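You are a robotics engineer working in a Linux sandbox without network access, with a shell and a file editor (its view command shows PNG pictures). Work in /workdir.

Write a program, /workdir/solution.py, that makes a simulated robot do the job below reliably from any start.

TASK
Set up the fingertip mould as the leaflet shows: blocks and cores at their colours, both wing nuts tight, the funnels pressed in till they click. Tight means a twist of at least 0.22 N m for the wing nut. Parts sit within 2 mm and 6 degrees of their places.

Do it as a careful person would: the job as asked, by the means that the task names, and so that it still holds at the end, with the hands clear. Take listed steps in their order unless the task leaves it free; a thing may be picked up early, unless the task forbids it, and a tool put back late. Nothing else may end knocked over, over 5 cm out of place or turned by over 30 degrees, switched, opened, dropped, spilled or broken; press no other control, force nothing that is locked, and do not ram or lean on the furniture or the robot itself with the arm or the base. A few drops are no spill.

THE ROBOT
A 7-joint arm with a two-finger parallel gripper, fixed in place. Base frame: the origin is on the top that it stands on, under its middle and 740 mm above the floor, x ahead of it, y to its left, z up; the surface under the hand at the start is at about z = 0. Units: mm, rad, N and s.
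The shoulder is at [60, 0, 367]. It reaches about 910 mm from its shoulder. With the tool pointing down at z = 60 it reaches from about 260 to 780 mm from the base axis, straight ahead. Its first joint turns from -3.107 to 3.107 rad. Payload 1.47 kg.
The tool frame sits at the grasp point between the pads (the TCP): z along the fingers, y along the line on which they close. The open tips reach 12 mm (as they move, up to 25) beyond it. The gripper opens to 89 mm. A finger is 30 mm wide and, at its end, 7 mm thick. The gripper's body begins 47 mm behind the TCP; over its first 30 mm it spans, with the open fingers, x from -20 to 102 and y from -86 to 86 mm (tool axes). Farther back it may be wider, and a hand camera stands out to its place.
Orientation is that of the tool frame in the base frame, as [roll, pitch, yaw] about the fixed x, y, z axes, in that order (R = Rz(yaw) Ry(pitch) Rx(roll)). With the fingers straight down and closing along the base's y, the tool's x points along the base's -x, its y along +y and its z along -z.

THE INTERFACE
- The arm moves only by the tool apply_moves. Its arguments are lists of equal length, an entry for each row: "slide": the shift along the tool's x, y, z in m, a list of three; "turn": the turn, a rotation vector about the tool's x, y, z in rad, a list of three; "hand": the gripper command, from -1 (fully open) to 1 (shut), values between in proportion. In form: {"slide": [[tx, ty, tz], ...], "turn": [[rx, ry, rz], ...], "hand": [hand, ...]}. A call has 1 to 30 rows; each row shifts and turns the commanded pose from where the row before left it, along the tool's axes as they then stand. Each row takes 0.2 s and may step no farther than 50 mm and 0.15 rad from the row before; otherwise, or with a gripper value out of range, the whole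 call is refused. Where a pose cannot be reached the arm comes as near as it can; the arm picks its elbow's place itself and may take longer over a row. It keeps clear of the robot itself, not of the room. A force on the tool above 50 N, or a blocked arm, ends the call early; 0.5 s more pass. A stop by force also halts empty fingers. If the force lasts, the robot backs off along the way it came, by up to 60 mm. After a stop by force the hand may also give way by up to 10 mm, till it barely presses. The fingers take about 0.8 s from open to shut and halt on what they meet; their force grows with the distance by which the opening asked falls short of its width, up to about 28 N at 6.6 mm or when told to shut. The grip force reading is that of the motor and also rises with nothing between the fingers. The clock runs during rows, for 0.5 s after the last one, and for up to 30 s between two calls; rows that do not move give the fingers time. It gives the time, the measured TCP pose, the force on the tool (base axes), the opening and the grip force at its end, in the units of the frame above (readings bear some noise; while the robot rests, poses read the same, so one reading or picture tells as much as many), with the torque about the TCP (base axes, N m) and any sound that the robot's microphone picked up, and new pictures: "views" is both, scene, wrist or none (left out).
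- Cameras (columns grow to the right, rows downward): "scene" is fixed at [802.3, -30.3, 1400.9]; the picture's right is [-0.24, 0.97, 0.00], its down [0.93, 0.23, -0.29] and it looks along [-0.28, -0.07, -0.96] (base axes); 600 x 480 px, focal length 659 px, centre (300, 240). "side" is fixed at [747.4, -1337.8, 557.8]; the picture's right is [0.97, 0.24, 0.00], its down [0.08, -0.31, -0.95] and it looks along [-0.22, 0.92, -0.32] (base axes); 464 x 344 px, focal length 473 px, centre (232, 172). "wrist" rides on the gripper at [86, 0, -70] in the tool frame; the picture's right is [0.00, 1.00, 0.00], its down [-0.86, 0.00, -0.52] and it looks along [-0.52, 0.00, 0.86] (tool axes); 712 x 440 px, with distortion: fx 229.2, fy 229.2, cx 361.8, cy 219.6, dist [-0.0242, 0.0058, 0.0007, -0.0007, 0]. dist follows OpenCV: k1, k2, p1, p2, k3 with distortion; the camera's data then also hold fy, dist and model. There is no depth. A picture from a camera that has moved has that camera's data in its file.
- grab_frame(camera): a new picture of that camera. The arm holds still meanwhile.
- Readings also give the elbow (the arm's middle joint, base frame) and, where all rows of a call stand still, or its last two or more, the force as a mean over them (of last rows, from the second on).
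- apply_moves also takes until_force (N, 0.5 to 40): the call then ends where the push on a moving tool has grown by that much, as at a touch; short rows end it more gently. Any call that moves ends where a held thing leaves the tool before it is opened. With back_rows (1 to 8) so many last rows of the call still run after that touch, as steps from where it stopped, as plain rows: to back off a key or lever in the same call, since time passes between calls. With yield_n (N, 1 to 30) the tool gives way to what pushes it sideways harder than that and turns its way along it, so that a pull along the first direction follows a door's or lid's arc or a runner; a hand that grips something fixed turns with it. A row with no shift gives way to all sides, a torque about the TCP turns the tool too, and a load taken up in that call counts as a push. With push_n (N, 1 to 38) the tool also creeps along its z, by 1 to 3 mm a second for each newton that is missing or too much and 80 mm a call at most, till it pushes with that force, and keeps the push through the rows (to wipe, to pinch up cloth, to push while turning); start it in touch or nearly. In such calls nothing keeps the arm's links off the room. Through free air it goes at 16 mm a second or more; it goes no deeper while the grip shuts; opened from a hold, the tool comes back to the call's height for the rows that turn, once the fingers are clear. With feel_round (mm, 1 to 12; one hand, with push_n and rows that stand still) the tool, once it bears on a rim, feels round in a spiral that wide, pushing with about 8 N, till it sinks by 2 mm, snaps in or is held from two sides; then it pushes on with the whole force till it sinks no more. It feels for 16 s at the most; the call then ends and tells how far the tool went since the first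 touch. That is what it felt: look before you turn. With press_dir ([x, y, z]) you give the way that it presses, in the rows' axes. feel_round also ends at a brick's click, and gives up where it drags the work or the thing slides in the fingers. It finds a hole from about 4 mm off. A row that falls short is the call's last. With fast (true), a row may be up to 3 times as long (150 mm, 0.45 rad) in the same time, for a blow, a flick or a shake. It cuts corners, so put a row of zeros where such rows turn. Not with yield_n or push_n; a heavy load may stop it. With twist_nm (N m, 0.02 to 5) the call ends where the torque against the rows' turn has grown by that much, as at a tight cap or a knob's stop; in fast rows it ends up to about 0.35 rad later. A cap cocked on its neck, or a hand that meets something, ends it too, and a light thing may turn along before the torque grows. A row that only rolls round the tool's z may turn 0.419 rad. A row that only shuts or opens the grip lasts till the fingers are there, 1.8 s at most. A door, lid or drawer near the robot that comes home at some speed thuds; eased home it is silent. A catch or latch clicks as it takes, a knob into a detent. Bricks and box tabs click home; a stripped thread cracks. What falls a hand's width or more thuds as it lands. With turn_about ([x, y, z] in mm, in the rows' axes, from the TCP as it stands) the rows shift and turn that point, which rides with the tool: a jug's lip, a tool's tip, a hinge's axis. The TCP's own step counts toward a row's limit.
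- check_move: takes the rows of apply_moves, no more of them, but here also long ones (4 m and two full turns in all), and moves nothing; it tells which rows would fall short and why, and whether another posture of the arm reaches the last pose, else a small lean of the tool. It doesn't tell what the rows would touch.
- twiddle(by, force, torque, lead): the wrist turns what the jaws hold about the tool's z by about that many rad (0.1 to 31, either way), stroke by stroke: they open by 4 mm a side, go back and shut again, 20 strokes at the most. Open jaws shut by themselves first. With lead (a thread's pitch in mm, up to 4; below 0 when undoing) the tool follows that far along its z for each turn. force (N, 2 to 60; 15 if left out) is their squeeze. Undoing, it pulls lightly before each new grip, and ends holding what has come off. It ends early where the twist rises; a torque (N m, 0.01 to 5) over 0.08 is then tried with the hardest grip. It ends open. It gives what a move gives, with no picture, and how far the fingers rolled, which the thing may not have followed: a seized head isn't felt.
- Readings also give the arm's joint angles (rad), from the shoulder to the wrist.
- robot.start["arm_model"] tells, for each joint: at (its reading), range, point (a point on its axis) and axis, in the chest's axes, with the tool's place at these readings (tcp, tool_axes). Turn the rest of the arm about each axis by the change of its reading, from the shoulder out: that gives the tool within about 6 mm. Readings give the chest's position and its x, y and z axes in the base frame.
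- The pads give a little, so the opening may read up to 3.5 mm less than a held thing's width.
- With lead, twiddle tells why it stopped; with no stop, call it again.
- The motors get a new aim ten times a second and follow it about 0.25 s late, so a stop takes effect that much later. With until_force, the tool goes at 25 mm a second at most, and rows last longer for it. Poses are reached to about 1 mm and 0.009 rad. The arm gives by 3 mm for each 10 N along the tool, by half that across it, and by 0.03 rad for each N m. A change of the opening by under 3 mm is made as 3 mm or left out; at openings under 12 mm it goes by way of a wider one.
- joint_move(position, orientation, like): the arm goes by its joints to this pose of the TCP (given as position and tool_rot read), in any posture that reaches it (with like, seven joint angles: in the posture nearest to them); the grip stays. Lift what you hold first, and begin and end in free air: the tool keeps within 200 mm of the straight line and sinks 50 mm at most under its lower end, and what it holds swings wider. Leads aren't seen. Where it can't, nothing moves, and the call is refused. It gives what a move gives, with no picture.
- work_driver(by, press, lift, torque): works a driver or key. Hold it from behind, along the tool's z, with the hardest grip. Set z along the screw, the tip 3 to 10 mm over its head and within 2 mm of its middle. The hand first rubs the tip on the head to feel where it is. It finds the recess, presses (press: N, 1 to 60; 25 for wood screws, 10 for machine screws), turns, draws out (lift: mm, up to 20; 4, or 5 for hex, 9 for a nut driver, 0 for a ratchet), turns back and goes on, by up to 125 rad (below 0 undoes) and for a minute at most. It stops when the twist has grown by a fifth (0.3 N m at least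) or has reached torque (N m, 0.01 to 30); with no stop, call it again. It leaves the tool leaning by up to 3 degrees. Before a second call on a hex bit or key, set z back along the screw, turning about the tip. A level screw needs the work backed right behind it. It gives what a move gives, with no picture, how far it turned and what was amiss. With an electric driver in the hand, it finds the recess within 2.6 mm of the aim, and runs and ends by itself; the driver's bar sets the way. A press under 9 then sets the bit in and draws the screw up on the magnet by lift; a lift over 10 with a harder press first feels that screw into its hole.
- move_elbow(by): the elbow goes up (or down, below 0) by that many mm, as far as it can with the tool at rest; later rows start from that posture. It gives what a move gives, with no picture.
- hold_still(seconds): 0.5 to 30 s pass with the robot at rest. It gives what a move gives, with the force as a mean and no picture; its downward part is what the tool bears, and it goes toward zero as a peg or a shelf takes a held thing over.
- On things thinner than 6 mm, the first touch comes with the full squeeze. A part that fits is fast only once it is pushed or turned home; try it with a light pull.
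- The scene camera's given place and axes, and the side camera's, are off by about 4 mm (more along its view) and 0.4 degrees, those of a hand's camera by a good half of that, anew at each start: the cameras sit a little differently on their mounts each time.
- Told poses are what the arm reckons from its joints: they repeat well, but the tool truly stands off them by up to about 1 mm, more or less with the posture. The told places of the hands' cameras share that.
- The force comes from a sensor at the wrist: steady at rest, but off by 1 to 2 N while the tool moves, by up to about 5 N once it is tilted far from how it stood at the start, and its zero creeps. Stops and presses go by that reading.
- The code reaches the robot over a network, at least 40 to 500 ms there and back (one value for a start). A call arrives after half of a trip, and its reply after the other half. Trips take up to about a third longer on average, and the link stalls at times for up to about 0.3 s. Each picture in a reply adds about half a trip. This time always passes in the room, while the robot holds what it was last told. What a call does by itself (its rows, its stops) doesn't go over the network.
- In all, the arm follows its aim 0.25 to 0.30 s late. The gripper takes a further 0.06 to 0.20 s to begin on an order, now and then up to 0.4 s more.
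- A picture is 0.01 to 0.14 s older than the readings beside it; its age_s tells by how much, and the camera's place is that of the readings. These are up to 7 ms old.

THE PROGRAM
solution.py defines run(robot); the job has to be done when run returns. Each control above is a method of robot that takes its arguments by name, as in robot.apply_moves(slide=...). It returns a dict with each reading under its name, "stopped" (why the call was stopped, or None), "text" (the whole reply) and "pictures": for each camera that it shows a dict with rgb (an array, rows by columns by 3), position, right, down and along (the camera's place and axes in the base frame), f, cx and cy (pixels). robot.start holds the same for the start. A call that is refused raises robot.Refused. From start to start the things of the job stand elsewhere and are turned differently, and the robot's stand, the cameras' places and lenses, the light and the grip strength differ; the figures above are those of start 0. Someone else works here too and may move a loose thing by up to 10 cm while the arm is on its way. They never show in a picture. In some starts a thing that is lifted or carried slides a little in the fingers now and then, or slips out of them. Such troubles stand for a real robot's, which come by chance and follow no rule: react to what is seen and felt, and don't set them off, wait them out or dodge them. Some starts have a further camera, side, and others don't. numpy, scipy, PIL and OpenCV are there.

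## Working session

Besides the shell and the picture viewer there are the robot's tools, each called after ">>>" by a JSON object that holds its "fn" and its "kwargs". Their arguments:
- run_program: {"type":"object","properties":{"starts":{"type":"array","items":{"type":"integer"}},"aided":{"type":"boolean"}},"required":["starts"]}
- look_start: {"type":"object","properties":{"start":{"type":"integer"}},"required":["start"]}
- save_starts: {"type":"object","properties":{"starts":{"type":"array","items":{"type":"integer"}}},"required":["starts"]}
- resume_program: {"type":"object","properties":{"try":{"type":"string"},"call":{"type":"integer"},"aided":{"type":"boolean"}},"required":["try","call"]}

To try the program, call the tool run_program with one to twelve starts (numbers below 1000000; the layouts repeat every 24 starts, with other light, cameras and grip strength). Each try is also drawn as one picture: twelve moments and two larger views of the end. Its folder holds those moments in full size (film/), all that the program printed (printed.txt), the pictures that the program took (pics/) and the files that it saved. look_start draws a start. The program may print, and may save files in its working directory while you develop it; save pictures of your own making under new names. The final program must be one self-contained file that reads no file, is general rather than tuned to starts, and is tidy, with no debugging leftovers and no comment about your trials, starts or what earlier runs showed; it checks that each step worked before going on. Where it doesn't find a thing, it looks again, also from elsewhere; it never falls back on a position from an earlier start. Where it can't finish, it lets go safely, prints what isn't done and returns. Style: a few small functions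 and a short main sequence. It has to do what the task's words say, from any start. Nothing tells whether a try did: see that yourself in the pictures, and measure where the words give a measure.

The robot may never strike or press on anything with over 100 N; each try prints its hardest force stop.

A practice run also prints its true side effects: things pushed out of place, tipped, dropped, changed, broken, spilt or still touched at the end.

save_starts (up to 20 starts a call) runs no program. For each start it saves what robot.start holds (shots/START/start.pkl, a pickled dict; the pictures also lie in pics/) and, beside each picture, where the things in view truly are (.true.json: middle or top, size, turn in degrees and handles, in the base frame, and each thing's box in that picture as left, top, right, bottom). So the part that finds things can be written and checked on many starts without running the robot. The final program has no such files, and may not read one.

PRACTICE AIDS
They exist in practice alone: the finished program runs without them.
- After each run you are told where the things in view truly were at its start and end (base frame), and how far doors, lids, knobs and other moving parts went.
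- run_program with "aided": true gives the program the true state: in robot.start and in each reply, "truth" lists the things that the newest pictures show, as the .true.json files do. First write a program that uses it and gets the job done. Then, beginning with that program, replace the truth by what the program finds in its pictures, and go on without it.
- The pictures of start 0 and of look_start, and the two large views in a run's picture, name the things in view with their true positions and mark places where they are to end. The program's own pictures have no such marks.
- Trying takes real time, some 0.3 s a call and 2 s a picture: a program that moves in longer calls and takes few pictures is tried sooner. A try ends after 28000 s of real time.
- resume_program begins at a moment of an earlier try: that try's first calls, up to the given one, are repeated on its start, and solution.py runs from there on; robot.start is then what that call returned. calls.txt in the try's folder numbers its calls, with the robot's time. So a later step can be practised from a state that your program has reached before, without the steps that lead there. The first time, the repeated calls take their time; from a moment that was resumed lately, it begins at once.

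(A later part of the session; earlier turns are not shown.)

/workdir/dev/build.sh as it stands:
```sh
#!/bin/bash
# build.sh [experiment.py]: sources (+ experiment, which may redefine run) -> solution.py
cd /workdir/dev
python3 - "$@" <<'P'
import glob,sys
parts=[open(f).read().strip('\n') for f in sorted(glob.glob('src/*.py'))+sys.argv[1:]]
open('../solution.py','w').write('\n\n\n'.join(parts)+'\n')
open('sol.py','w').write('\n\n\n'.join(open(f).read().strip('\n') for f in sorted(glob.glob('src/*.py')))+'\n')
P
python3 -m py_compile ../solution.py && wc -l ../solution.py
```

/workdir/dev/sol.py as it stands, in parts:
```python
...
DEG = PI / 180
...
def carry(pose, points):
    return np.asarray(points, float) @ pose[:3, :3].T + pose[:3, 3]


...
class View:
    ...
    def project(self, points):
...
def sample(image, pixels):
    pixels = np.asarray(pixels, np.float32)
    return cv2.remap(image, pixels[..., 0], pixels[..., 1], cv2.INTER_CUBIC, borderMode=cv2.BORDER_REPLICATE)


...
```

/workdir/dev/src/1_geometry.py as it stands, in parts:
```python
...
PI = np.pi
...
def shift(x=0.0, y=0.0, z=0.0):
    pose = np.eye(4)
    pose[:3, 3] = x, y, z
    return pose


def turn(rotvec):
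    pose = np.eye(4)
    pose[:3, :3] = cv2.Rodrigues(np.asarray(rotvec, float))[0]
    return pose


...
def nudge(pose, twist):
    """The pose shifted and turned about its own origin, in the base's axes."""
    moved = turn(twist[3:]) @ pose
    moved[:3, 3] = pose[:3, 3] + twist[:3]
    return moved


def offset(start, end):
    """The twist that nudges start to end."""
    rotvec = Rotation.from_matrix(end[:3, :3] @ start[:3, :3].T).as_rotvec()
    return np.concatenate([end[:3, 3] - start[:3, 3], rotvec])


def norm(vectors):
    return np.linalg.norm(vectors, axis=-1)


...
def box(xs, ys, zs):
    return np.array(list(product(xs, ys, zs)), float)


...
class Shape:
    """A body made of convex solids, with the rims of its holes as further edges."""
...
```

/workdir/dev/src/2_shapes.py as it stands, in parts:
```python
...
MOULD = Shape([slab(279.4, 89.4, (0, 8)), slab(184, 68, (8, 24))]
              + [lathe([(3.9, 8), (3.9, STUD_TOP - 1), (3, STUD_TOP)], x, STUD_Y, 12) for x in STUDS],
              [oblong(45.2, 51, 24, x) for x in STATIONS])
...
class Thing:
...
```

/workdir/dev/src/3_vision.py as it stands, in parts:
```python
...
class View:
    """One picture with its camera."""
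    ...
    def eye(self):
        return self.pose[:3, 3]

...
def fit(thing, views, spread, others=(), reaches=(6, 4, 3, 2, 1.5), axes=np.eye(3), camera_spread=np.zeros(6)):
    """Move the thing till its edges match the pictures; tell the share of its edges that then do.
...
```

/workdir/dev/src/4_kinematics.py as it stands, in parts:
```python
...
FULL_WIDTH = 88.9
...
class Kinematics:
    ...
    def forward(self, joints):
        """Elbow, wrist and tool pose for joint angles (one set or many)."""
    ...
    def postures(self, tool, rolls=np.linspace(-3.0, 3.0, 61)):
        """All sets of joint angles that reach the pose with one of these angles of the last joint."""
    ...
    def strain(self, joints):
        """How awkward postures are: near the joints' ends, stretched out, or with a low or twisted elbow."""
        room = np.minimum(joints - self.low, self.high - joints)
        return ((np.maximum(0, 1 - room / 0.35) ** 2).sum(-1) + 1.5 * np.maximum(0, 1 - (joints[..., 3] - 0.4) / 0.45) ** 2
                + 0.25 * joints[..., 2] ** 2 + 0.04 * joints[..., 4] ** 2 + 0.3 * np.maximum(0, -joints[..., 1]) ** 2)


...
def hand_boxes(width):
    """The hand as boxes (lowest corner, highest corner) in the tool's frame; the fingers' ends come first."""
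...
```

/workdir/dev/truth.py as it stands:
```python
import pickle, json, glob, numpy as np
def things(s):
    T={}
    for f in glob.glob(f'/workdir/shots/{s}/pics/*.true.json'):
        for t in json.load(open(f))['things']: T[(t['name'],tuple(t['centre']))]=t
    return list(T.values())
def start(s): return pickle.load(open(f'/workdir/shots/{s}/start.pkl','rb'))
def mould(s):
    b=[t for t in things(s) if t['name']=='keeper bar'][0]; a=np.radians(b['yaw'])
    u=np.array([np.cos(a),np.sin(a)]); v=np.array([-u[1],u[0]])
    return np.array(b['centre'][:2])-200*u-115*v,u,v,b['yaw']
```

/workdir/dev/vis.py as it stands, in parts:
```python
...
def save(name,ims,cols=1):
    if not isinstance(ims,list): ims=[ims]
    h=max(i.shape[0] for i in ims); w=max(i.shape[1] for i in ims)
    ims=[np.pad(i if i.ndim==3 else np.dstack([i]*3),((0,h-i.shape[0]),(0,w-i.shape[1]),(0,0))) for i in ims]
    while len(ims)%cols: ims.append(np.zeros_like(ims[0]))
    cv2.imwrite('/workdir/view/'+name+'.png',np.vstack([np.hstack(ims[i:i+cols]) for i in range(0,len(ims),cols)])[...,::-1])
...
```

View /workdir/view/a.png

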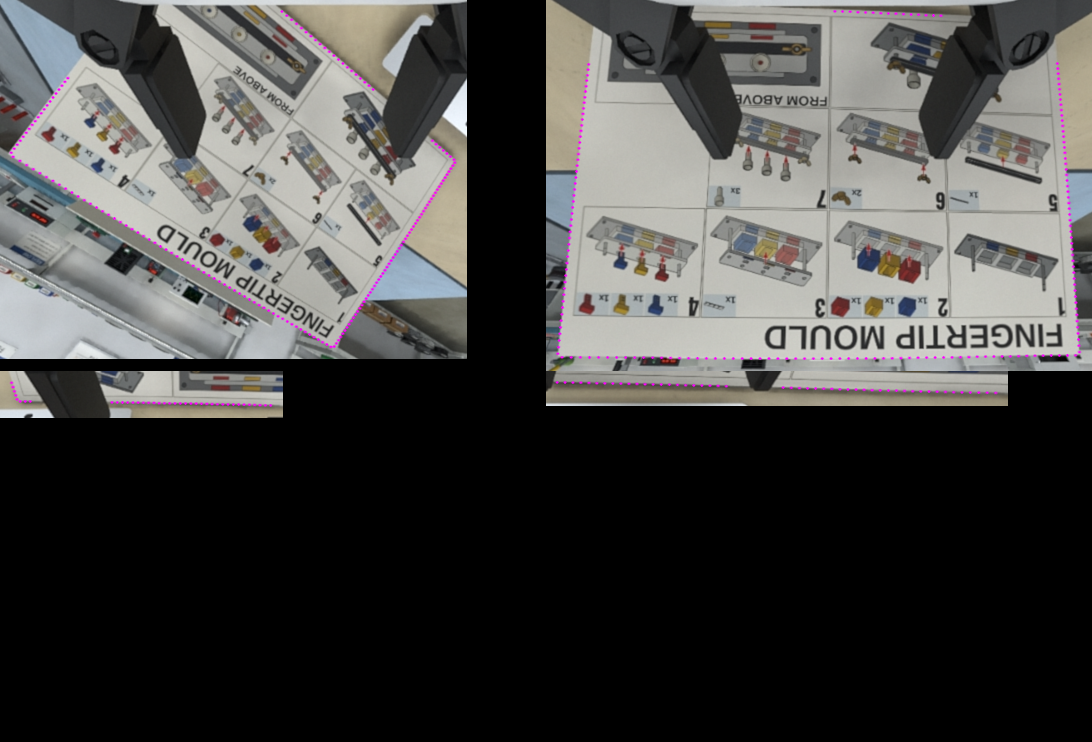

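```bash
cd /workdir/dev
cat > src/5_arm.py <<'E'
# --------------------------------------------------------------------------------------- arm

class Arm:
    """The robot's controls, and what its last reply told."""

    def __init__(self, robot):
        self.robot, self.kinematics = robot, Kinematics(robot.start)
        self.hand, self.camera_fix = -1.0, np.eye(4)
        self.read(robot.start)

    def read(self, reply):
        self.reply, self.width = reply, reply["grip_width"]
        self.joints, self.force = np.array(reply["joint angles"]), np.array(reply["force"])
        self.pose = shift(*reply["position"])
        self.pose[:3, :3] = Rotation.from_euler("xyz", reply["tool_rot"]).as_matrix()
        return reply["stopped"]

    def rows(self, targets, step, angle):
        """The rows that lead from the present pose through the targets in straight lines."""
        slides, turns, pose = [], [], self.pose
        for target in targets:
            twist = offset(pose, target)
            count = int(max(norm(twist[:3]) / step, norm(twist[3:]) / angle)) + 1
            for _ in range(count):
                slides.append((twist[:3] @ pose[:3, :3] / count / 1000).tolist())
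                turns.append((twist[3:] @ pose[:3, :3] / count).tolist())
                pose = nudge(pose, twist / count)
        return slides, turns

    def move(self, *targets, step=30.0, angle=0.12, **options):
        """Go through the targets; tell why the arm stopped short, if it did."""
        slides, turns = self.rows(targets, step, angle)
        for i in range(0, len(slides), 30):
            part = slice(i, i + 30)
            if self.read(self.robot.apply_moves(slide=slides[part], turn=turns[part],
                                                hand=[self.hand] * len(slides[part]), **options)):
                break
        return self.reply["stopped"]

    def stay(self, rows=1, **options):
        return self.read(self.robot.apply_moves(slide=[[0, 0, 0]] * rows, turn=[[0, 0, 0]] * rows,
                                                hand=[self.hand] * rows, **options))

    def settle(self, target):
        """Go to a pose in free air and take out what is left of the error."""
        for _ in range(4):
            error = offset(self.pose, target)
            if (norm(error[:3]) < 0.2 and norm(error[3:]) < 0.002) or self.move(target):
                break

    def open_to(self, width):
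        self.hand = float(np.clip(1 - 2 * width / FULL_WIDTH, -1, 1))
        self.stay()

    def swing(self, joints):
        """Go by the joints to this posture."""
        tool = self.kinematics.forward(joints)[2]
        angles = Rotation.from_matrix(tool[:3, :3]).as_euler("xyz")
        return self.read(self.robot.joint_move(position=tool[:3, 3].tolist(), orientation=angles.tolist(),
                                               like=np.asarray(joints).tolist()))

    def look(self):
        """A picture from the hand's camera."""
        boxes = hand_boxes(self.width)[:-2]
        hand = Thing("hand", Shape([box(*(limits + [[-1], [1]]).T) for limits in boxes], spacing=99), "black", self.pose)
        return View(self.robot.grab_frame(camera="wrist")["pictures"]["wrist"], self.camera_fix, [hand])
E
cat > trace.py <<'E'
import pickle as _pk, time as _time
class Trace:
    "dev only: logs every call"
    def __init__(s, robot):
        s.r=robot; s.start=robot.start; s.Refused=robot.Refused; s.n=0; s.log=open('calls.log','w'); s.pk=open('replies.pkl','wb'); _pk.dump(('start',{},robot.start),s.pk)
    def __getattr__(s,name):
        f=getattr(s.r,name)
        def call(**kw):
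            s.n+=1; short={k:v for k,v in kw.items() if k not in('slide','turn','hand')}
            if 'slide' in kw: short.update(n=len(kw['slide']),d=(np.sum(kw['slide'],0)*1000).round(2).tolist(),t=np.sum(kw['turn'],0).round(3).tolist(),h=round(kw['hand'][-1],2))
            short={k:(np.round(v,2).tolist() if k in('position','orientation','like') else v) for k,v in short.items()}
            try: r=f(**kw)
            except Exception as e:
                print(s.n,name,short,'REFUSED',e,file=s.log,flush=True); raise
            skip=('clock','position','tool_rot','force:','wrist_torque','grip_width','grasp_force','joint angles','elbow','chest','joints allow')
            extra=[l for l in r['text'].split('\n') if not l.startswith(skip)]
            print(s.n,name,short,'->',*[r[k] for k in('clock','position','force','wrist_torque','grip_width') if k in r],extra if extra else '',file=s.log,flush=True)
            _pk.dump((name,kw,r),s.pk); s.pk.flush()
            return r
        return call
E
cat > e1.py <<'E'
def tool_down(x,y,z,yaw): return shift(x,y,z)@turn(Z*yaw)@turn(X*PI)
def goto(a,T):
    k=a.kinematics; Q=k.postures(T)
    q=Q[(k.strain(Q)+0.05*((Q-a.joints)**2).sum(1)).argmin()]; q0=a.joints
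    n=int(abs(q-q0).max()/1.5)+1
    for i in range(1,n+1):
        t=a.reply['clock']; qq=q0+(q-q0)*i/n; a.swing(qq)
    print('goto',(a.joints-q).round(2),offset(a.pose,T).round(3),round(a.reply['clock']-t,1))
def run(robot):
    robot=Trace(robot); a=Arm(robot)
    m=Thing('mould',MOULD,'grey',shift(310,80,0)@turn(Z*-PI/2))
    V=[]
    for u,v,z,yaw in ((0,10,170,-PI/2),(0,0,130,-PI/2),(-40,0,140,PI),(0,0,170,PI/2-.2),(40,0,140,0)):
        goto(a,m.pose@tool_down(u,v,z,yaw)); V.append(a.look())
    s=fit(m,V,[10,10,2,.003,.003,.05],reaches=(8,6,4,3,2,1.5,1.5),camera_spread=[3,3,4,.005,.005,.005])
    print(s,m.pose.round(4),offset(np.eye(4),a.camera_fix).round(4))
    for v in V:
        t=Thing('m',MOULD,'grey',m.pose); s=fit(t,[v],[1,1,1,.003,.003,.005],reaches=(2,1.5)); print(round(s,2),offset(m.pose,t.pose).round(4))
    T=m.pose@tool_down(0,0,130,0)
    goto(a,T)
    for d in ([5,0,0],[0,3,0],[0,0,-4],[.5,0,0],[0,-.3,0]):
        T=shift(*d)@T
        for i in range(3): a.move(T); print(d,offset(a.pose,T).round(4))
    for w in (70,55,40,25,10,0,89):
        a.open_to(w); print(w,a.width); a.look()
    print(a.robot.check_move(slide=[[0,0,.1],[.3,0,0]],turn=[[0,0,0]]*2,hand=[-1,-1]))
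E
./build.sh trace.py e1.py
```

```text
514 ../solution.py
```

>>> {"fn": "run_program", "kwargs": {"starts": [9], "aided": true}}

```text
start 9: the program crashed; ended at 0 s after 1 calls; force stops 0; side effects: none; picture: runs/006_start9/film.png
truly, at the start (base frame, mm): cavity block middle [191.0, 327.0, 18.0], turned -118.0 degrees; finger core middle [288.0, 269.0, 21.0], turned -107.0 degrees; cavity block middle [266.0, 388.0, 18.0], turned -95.0 degrees; finger core middle [386.0, 439.0, 21.0], turned -110.0 degrees; cavity block middle [171.0, 159.0, 18.0], turned -52.0 degrees; finger core middle [355.0, 352.0, 21.0], turned 105.0 degrees; core plate middle [425.0, 280.0, 16.0], turned -90.0 degrees; keeper bar middle [425.0, -120.0, 17.0], turned -90.0 degrees; wing nut middle [216.0, -133.0, 9.0], turned -46.0 degrees; wing nut middle [277.0, -342.0, 9.0], turned -11.0 degrees; pouring funnel middle [314.0, -73.0, 11.0], turned 90.0 degrees; pouring funnel middle [396.0, -193.0, 11.0], turned -8.0 degrees; pouring funnel middle [296.0, -285.0, 12.0], turned -80.0 degrees; leaflet middle [575.0, 110.0, 133.0], turned -93.0 degrees
truly, at the end (base frame, mm): cavity block middle [191.0, 327.0, 18.0], turned -118.0 degrees; finger core middle [288.0, 269.0, 21.0], turned -107.0 degrees; cavity block middle [266.0, 388.0, 18.0], turned -95.0 degrees; finger core middle [386.0, 439.0, 21.0], turned -110.0 degrees; cavity block middle [171.0, 159.0, 18.0], turned -52.0 degrees; finger core middle [355.0, 352.0, 21.0], turned 105.0 degrees; core plate middle [425.0, 280.0, 16.0], turned -90.0 degrees; keeper bar middle [425.0, -120.0, 17.0], turned -90.0 degrees; wing nut middle [216.0, -133.0, 9.0], turned -46.0 degrees; wing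 nut middle [277.0, -342.0, 9.0], turned -11.0 degrees; pouring funnel middle [314.0, -73.0, 11.0], turned 90.0 degrees; pouring funnel middle [396.0, -193.0, 11.0], turned -8.0 degrees; pouring funnel middle [296.0, -285.0, 12.0], turned -80.0 degrees; leaflet middle [575.0, 110.0, 133.0], turned -93.0 degrees
Traceback (most recent call last):
  File "solution.py", line 502, in run
    goto(a,m.pose@tool_down(u,v,z,yaw)); V.append(a.look())
    ~~~~^^^^^^^^^^^^^^^^^^^^^^^^^^^^^^^
  File "solution.py", line 495, in goto
    t=a.reply['clock']; qq=q0+(q-q0)*i/n; a.swing(qq)
                                          ~~~~~~~^^^^
  File "solution.py", line 457, in swing
    return self.read(self.robot.joint_move(position=tool[:3, 3].tolist(), orientation=angles.tolist(),
                     ~~~~~~~~~~~~~~~~~~~~~^^^^^^^^^^^^^^^^^^^^^^^^^^^^^^^^^^^^^^^^^^^^^^^^^^^^^^^^^^^^
  File "solution.py", line 478, in call
    try: r=f(**kw)
           ~^^^^^^
Refused: it found no way there; nothing moved
```

```bash
cd /workdir/dev; cat ../runs/006_start9/calls.log; python3 - <<'E'
from sol import *
from truth import *
np.set_printoptions(precision=2,suppress=True,linewidth=150)
d=start(9); k=Kinematics(d); print(d['joint angles'],d['position'])
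T=shift(310,80,0)@turn(Z*-PI/2)@shift(0,10,170)@turn(Z*-PI/2)@turn(X*PI)
Q=k.postures(T); q=Q[(k.strain(Q)+0.05*((Q-d['joint angles'])**2).sum(1)).argmin()]; print(q)
for t in np.linspace(0,1,9): print(k.forward(d['joint angles']+(q-d['joint angles'])*t)[2][:3,2:].T.ravel())
E
```

```text
1 joint_move {'position': [320.0, 80.0, 170.0], 'orientation': [-3.14, 0.0, -3.14], 'like': [-0.68, -0.71, 1.13, 2.86, 0.89, 0.86, 2.8]} REFUSED it found no way there; nothing moved
[-0.387, 0.009, -0.054, 2.049, 0.0, 1.082, 2.7] [485.3, -200.5, 320.4]
[-0.68 -0.71  1.13  2.86  0.89  0.86  2.8 ]
[   0.     -0.     -1.    485.44 -200.93  320.68]
[   0.05    0.08   -1.    489.52 -126.3   322.44]
[  0.07   0.14  -0.99 482.27 -57.44 320.67]
[  0.08   0.17  -0.98 465.44   2.41 312.24]
[  0.07   0.19  -0.98 441.42  50.28 295.56]
[  0.05   0.17  -0.98 412.79  83.56 270.68]
[  0.03   0.14  -0.99 381.92 100.24 239.25]
[  0.01   0.08  -1.   350.62  99.11 204.33]
[  0.  -0.  -1. 320.  80. 170.]
```

```bash
cd /workdir/dev; cat > e1.py <<'E'
np.set_printoptions(precision=2,suppress=True,linewidth=150)
def tool_down(x,y,z,yaw): return shift(x,y,z)@turn(Z*yaw)@turn(X*PI)
def goto(a,T):
    k=a.kinematics; Q=k.postures(T)
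    if not len(Q): print('no ik',T[:3,3]); return
    q=Q[(k.strain(Q)+0.05*((Q-a.joints)**2).sum(1)).argmin()]; q0=a.joints; t=a.reply['clock']
    sl,tu=a.rows([T],1000,10); c=a.robot.check_move(slide=sl,turn=tu,hand=[-1]*len(sl))
    try: a.swing(q)
    except a.robot.Refused as e: print('REF',T[:3,3],T[:2,0],q0,q,e,c['text'][:300]); return
    print('ok ',T[:3,3],T[:2,0],q,(a.joints-q).round(2),offset(a.pose,T).round(3),round(a.reply['clock']-t,1),c['text'][:60])
def run(robot):
    a=Arm(robot)
    for x,y,z,yaw in ((450,-200,320,PI),(400,-100,300,PI),(400,0,250,PI),(360,80,220,PI),(340,80,200,PI),(320,80,170,PI),(320,80,170,2.5),(320,80,170,PI/2),(320,80,170,0),(320,80,170,-PI/2),(320,80,170,-2.5),(280,0,150,-PI/2),(260,0,150,0),(400,-300,150,0),(400,-300,150,2),(400,-300,150,-2),(300,300,150,0)):
        goto(a,tool_down(x,y,z,yaw))
    print(a.reply['text'])
E
./build.sh e1.py
```

```text
481 ../solution.py
```

>>> {"fn": "run_program", "kwargs": {"starts": [9]}}

```text
start 9: the program ran to its end; ended at 40 s after 34 calls; force stops 0; side effects: none; picture: runs/007_start9/film.png
truly, at the start (base frame, mm): cavity block middle [191.0, 327.0, 18.0], turned -118.0 degrees; finger core middle [288.0, 269.0, 21.0], turned -107.0 degrees; cavity block middle [266.0, 388.0, 18.0], turned -95.0 degrees; finger core middle [386.0, 439.0, 21.0], turned -110.0 degrees; cavity block middle [171.0, 159.0, 18.0], turned -52.0 degrees; finger core middle [355.0, 352.0, 21.0], turned 105.0 degrees; core plate middle [425.0, 280.0, 16.0], turned -90.0 degrees; keeper bar middle [425.0, -120.0, 17.0], turned -90.0 degrees; wing nut middle [216.0, -133.0, 9.0], turned -46.0 degrees; wing nut middle [277.0, -342.0, 9.0], turned -11.0 degrees; pouring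 funnel middle [314.0, -73.0, 11.0], turned 90.0 degrees; pouring funnel middle [396.0, -193.0, 11.0], turned -8.0 degrees; pouring funnel middle [296.0, -285.0, 12.0], turned -80.0 degrees; leaflet middle [575.0, 110.0, 133.0], turned -93.0 degrees
truly, at the end (base frame, mm): cavity block middle [191.0, 327.0, 18.0], turned -118.0 degrees; finger core middle [288.0, 269.0, 21.0], turned -107.0 degrees; cavity block middle [266.0, 388.0, 18.0], turned -95.0 degrees; finger core middle [386.0, 439.0, 21.0], turned -110.0 degrees; cavity block middle [171.0, 159.0, 18.0], turned -52.0 degrees; finger core middle [355.0, 352.0, 21.0], turned 105.0 degrees; core plate middle [425.0, 280.0, 16.0], turned -90.0 degrees; keeper bar middle [425.0, -120.0, 17.0], turned -90.0 degrees; wing nut middle [216.0, -133.0, 9.0], turned -46.0 degrees; wing nut middle [277.0, -342.0, 9.0], turned -11.0 degrees; pouring funnel middle [314.0, -73.0, 11.0], turned 90.0 degrees; pouring funnel middle [396.0, -193.0, 11.0], turned -8.0 degrees; pouring funnel middle [296.0, -285.0, 12.0], turned -80.0 degrees; leaflet middle [575.0, 110.0, 133.0], turned -93.0 degrees
83  2.6   0.45  0.94  2.78] [-0.68 -0.71  1.13  2.86  0.89  0.86  2.8 ] it found no way there; nothing moved every row is in reach
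ok  [320.  80. 170.] [-0.8  0.6] [-0.75  0.26  1.19  2.43  2.74 -0.65  1.4 ] [ 0.02 -0.01 -0.03 -0.    0.02  0.01 -0.03] [ 0.1 -0.2  0.2 -0.  -0.  -0. ] 4.9 every row is in reach
ok  [320.  80. 170.] [0. 1.] [-0.72  0.24  1.16  2.43  2.77 -0.65  2.3 ] [ 0.04 -0.01 -0.05 -0.    0.03  0.01 -0.03] [-0.6 -0.3  0.6 -0.  -0.   0. ] 2.1 every row is in reach
ok  [320.  80. 170.] [1. 0.] [-0.06 -0.4   0.42  2.92  0.28  0.61  0.1 ] [-0.   -0.    0.01  0.    0.01 -0.   -0.01] [ 0.1  0.2 -0.3 -0.   0.  -0. ] 3.9 would fall short: row 1 (row 1: joint 5, 7 at its end (1 is 
ok  [320.  80. 170.] [ 0. -1.] [ 0.17 -0.38  0.15  2.93  0.1   0.59  1.8 ] [-0.03  0.    0.03 -0.    0.02  0.01 -0.02] [-0.1   0.1  -0.1   0.   -0.01 -0.  ] 3.0 every row is in reach
ok  [320.  80. 170.] [-0.8 -0.6] [ 0.12 -0.38  0.21  2.93  0.14  0.59  2.7 ] [-0.03  0.    0.03 -0.    0.02 -0.   -0.01] [-0.3  0.2  0.   0.   0.  -0. ] 2.1 every row is in reach
ok  [280.   0. 150.] [ 0. -1.] [ 0.14 -0.54 -0.22  3.11 -0.2   0.57  1.7 ] [ 0.01 -0.   -0.01  0.   -0.01 -0.   -0.  ] [-0.2  0.3 -0.1 -0.   0.  -0. ] 2.2 every row is in reach
ok  [260.   0. 150.] [1. 0.] [-1.63 -0.5   1.33  2.77 -2.31 -0.68  2.1 ] [-0.02 -0.03  0.01  0.    0.02 -0.02 -0.02] [-0.2  0.1  0.3  0.  -0.  -0. ] 3.5 every row is in reach
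ok  [ 400. -300.  150.] [1. 0.] [-0.42  0.7  -0.47  1.65 -2.75 -0.88  2.1 ] [ 0.05  0.02 -0.08  0.    0.07 -0.01 -0.05] [-0.4  0.5  0.2  0.   0.   0. ] 3.3 every row is in reach
ok  [ 400. -300.  150.] [-0.42  0.91] [-0.42  0.7  -0.47  1.65 -2.75 -0.88  0.1 ] [ 0.03  0.01 -0.05  0.    0.04 -0.01 -0.03] [-0.1  0.1 -0.1 -0.   0.   0. ] 3.3 every row is in reach
ok  [ 400. -300.  150.] [-0.42 -0.91] [-0.8   0.25  0.07  2.3  -0.03  0.59  1.3 ] [ 0.02 -0.   -0.02  0.01  0.01 -0.01 -0.  ] [ 0.5 -0.3  0.2  0.   0.   0. ] 4.2 every row is in reach
ok  [300. 300. 150.] [1. 0.] [ 0.86  0.06  0.04  2.56 -0.01  0.52  0.9 ] [-0.08  0.    0.08 -0.   -0.02 -0.    0.02] [-0.1 -0.3  0.3  0.   0.   0. ] 3.0 every row is in reach
clock: 40.4
position: [300.1, 300.3, 149.7]
tool_rot: [3.138, -0.002, 0.0]
force: [-0.1, 0.1, 0.0]
wrist_torque: [-0.01, -0.01, 0.0]
grip_width: 88.7
grasp_force: 0.1
joint angles: [0.771, 0.066, 0.124, 2.557, -0.023, 0.518, 0.916]
elbow: [107.0, 55.1, 656.3]
chest position: [0.0, -0.1, 366.9]
chest axes: [[1.0, 0.0001, 0.0], [-0.0001, 1.0, 0.0], [0.0, 0.0, 1.0]]
```

```bash
cd /workdir/dev; head -7 ../runs/007_start9/printed.txt; python3 - <<'E'
from sol import *
from truth import *
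np.set_printoptions(precision=2,suppress=True,linewidth=150)
d=start(9); k=Kinematics(d)
T=shift(320,80,170)@turn(Z*PI)@turn(X*PI)
print(k.postures(T)[::3])
E
```

```text
ok  [ 450. -200.  320.] [-1.  0.] [-0.11 -0.1  -0.36  2.17 -0.04  1.07  2.7 ] [ 0. -0. -0.  0.  0. -0.  0.] [ 0.1  0.3 -0.3  0.   0.   0. ] 1.4 every row is in reach
ok  [ 400. -100.  300.] [-1.  0.] [-0.46 -0.37  0.16  2.48  0.07  1.02  2.8 ] [-0.01  0.    0.01  0.    0.   -0.   -0.  ] [-0.1 -0.3  0.3  0.   0.   0. ] 1.6 every row is in reach
ok  [400.   0. 250.] [-1.  0.] [-0.83 -0.48  0.81  2.6   0.43  0.94  2.8 ] [-0.02 -0.01  0.02 -0.    0.02  0.   -0.02] [-0.3 -0.1  0.6 -0.   0.  -0. ] 1.9 every row is in reach
REF [360.  80. 220.] [-1.  0.] [-0.85 -0.49  0.83  2.6   0.45  0.94  2.78] [-0.8  -0.75  1.07  2.7   0.78  1.02  2.8 ] it found no way there; nothing moved every row is in reach
REF [340.  80. 200.] [-1.  0.] [-0.85 -0.49  0.83  2.6   0.45  0.94  2.78] [-0.73 -0.75  1.08  2.78  0.82  0.97  2.8 ] it found no way there; nothing moved every row is in reach
REF [320.  80. 170.] [-1.  0.] [-0.85 -0.49  0.83  2.6   0.45  0.94  2.78] [-0.68 -0.71  1.13  2.86  0.89  0.86  2.8 ] it found no way there; nothing moved every row is in reach
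ok  [320.  80. 170.] [-0.8  0.6] [-0.75  0.26  1.19  2.43  2.74 -0.65  1.4 ] [ 0.02 -0.01 -0.03 -0.    0.02  0.01 -0.03] [ 0.1 -0.2  0.2 -0.  -0.  -0. ] 4.9 every row is in reach
[[ 1.5   1.41 -1.72  2.6  -1.78 -1.51 -1.1 ]
 [ 1.56  0.75 -1.61  2.53 -2.15 -0.95 -0.8 ]
 [ 1.52  0.46 -1.47  2.47 -2.43 -0.75 -0.5 ]
 [ 1.38  0.28 -1.24  2.43 -2.71 -0.66 -0.2 ]
 [ 0.96  0.15 -0.72  2.41 -2.97 -0.62  0.1 ]
 [-0.69  0.23  1.12  2.42  2.79 -0.65  0.7 ]
 [-0.89  0.39  1.41  2.46  2.52 -0.72  1.  ]
 [-0.95  0.64  1.57  2.51  2.24 -0.87  1.3 ]
 [-0.94  1.1   1.68  2.57  1.92 -1.24  1.6 ]
 [-2.59  0.39  2.84  2.92 -0.2   0.6  -2.7 ]
 [-2.11  0.52  2.28  2.9  -0.62  0.7  -2.4 ]
 [-1.76  0.88  1.91  2.84 -1.04  1.   -2.1 ]
 [ 2.17  1.49 -1.78  2.8   1.35  1.57  2.5 ]
 [ 2.47  0.71 -2.01  2.86  0.89  0.86  2.8 ]
 [-1.64 -1.41  1.42  2.6  -1.78 -1.51 -1.1 ]
 [-1.59 -0.75  1.53  2.53 -2.15 -0.95 -0.8 ]
 [-1.62 -0.46  1.67  2.47 -2.43 -0.75 -0.5 ]
 [-1.76 -0.28  1.9   2.43 -2.71 -0.66 -0.2 ]
 [-2.18 -0.15  2.42  2.41 -2.97 -0.62  0.1 ]
 [ 2.45 -0.23 -2.02  2.42  2.79 -0.65  0.7 ]
 [ 2.25 -0.39 -1.73  2.46  2.52 -0.72  1.  ]
 [ 2.19 -0.64 -1.57  2.51  2.24 -0.87  1.3 ]
 [ 2.2  -1.1  -1.46  2.57  1.92 -1.24  1.6 ]
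 [ 0.19 -0.38  0.12  2.93  0.08  0.59 -2.9 ]
 [ 0.73 -0.42 -0.51  2.92 -0.34  0.62 -2.6 ]
 [ 1.16 -0.6  -1.01  2.88 -0.76  0.77 -2.3 ]
 [ 1.47 -1.11 -1.31  2.82 -1.18  1.21 -2.  ]
 [-0.87 -1.1   1.31  2.82  1.18  1.21  2.6 ]
 [-0.56 -0.6   1.01  2.88  0.76  0.77  2.9 ]]
```

```bash
cd /workdir/dev
cat > t_col.py <<'E'
from sol import *
from truth import *
from vis import save
ims=[]
def tint(rgb,table):
    l=np.log((rgb+4)/(table+4)); return l.mean(-1),l[...,0]-l[...,1],l[...,1]-l[...,2]
for s in range(12,24):
    v=View(start(s)['pictures']['scene']); o,u,w,yaw=mould(s); M=shift(*o,0)@turn(Z*yaw*DEG)
    g=np.stack(np.meshgrid(np.arange(-480,480,2.),np.arange(260,-290,-2.),[10.]),-1)[:,:,0]
    im=sample(v.rgb,v.project(carry(M,g))); t=np.median(im[60:].reshape(-1,3),0)
    f=lambda x,y,z: np.round(tint(sample(v.rgb,v.project(carry(M,[[[x,y,z]]])))[0,0],t),2)
    print(s,t.round(),'base',f(120,15,8),f(-120,15,8),'frame',f(30,0,24),'rack',f(304,20,14),f(-316,20,26),'plate',f(-230,115,20),'bar',f(200,115,22))
    ims.append(np.clip(im,0,255).astype(np.uint8))
save('a',ims,4)
E
python3 t_col.py
```

```text
12 [137. 134. 116.] base [-0.31 -0.07 -0.23] [-0.02 -0.1  -0.2 ] frame [ 0.28 -0.07 -0.18] rack [ 0.05 -0.09 -0.17] [-0.01 -0.09 -0.18] plate [ 0.35 -0.07 -0.17] bar [-1.38 -0.08 -0.28]
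13 [185. 166. 134.] base [-0.3  -0.1  -0.22] [-0.29 -0.1  -0.22] frame [ 0.08 -0.1  -0.19] rack [-0.06 -0.1  -0.19] [-0.16 -0.1  -0.2 ] plate [ 0.19 -0.09 -0.2 ] bar [-1.64 -0.09 -0.23]
14 [144. 132. 112.] base [ 0.1  -0.11 -0.19] [-0.26 -0.08 -0.22] frame [ 0.54 -0.09 -0.17] rack [ 0.02 -0.06 -0.13] [-0.05 -0.09 -0.18] plate [ 0.16 -0.09 -0.17] bar [-0.53 -0.04 -0.07]
15 [159. 157. 138.] base [-0.31 -0.11 -0.21] [-0.7  -0.14 -0.22] frame [ 0.1  -0.08 -0.19] rack [-0.03 -0.1  -0.18] [-0.05 -0.13 -0.24] plate [ 0.25 -0.08 -0.19] bar [-1.13 -0.07 -0.3 ]
16 [162. 146. 126.] base [-0.29 -0.11 -0.22] [-0.12 -0.1  -0.2 ] frame [-0.1  -0.08 -0.2 ] rack [-0.16 -0.11 -0.21] [-0.26 -0.09 -0.19] plate [ 0.44 -0.09 -0.16] bar [-1.58 -0.11 -0.14]
17 [154. 146. 125.] base [-0.34 -0.12 -0.22] [-0.5  -0.12 -0.23] frame [ 0.19 -0.08 -0.2 ] rack [-0.03 -0.1  -0.21] [-0.08 -0.1  -0.2 ] plate [ 0.49 -0.09 -0.19] bar [-1.45 -0.14 -0.25]
18 [159. 134. 105.] base [-0.36 -0.11 -0.22] [-0.24 -0.1  -0.23] frame [ 0.15 -0.09 -0.19] rack [-0.07 -0.1  -0.19] [-0.05 -0.1  -0.2 ] plate [ 0.28 -0.09 -0.19] bar [-1.67 -0.07 -0.22]
19 [148. 139. 123.] base [-0.19 -0.1  -0.22] [ 0.38 -0.09 -0.16] frame [ 0.14 -0.08 -0.19] rack [-0.02 -0.11 -0.19] [-0.05 -0.1  -0.18] plate [ 0.31 -0.09 -0.18] bar [-1.43 -0.08 -0.18]
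20 [152. 141. 123.] base [-0.25 -0.09 -0.23] [-0.07 -0.09 -0.22] frame [ 0.21 -0.08 -0.18] rack [ 0.02 -0.09 -0.19] [ 0.02 -0.09 -0.19] plate [ 0.36 -0.08 -0.19] bar [-1.35 -0.09 -0.26]
21 [142. 138. 116.] base [-0.46 -0.11 -0.22] [-0.31 -0.08 -0.2 ] frame [ 0.12 -0.09 -0.2 ] rack [-0.05 -0.11 -0.2 ] [-0.13 -0.1  -0.21] plate [ 0.17 -0.09 -0.19] bar [-1.87 -0.13 -0.26]
22 [193. 177. 143.] base [-0.16 -0.1  -0.23] [-0.28 -0.1  -0.22] frame [ 0.2  -0.09 -0.19] rack [ 0.11 -0.07 -0.16] [-0.03 -0.09 -0.2 ] plate [ 0.26 -0.09 -0.19] bar [-0.23 -0.02 -0.04]
23 [177. 161. 131.] base [-0.22 -0.1  -0.23] [-0.21 -0.1  -0.23] frame [ 0.09 -0.09 -0.21] rack [-0.08 -0.1  -0.21] [-0.09 -0.1  -0.2 ] plate [ 0.36 -0.09 -0.2 ] bar [-1.23 -0.11 -0.25]
```

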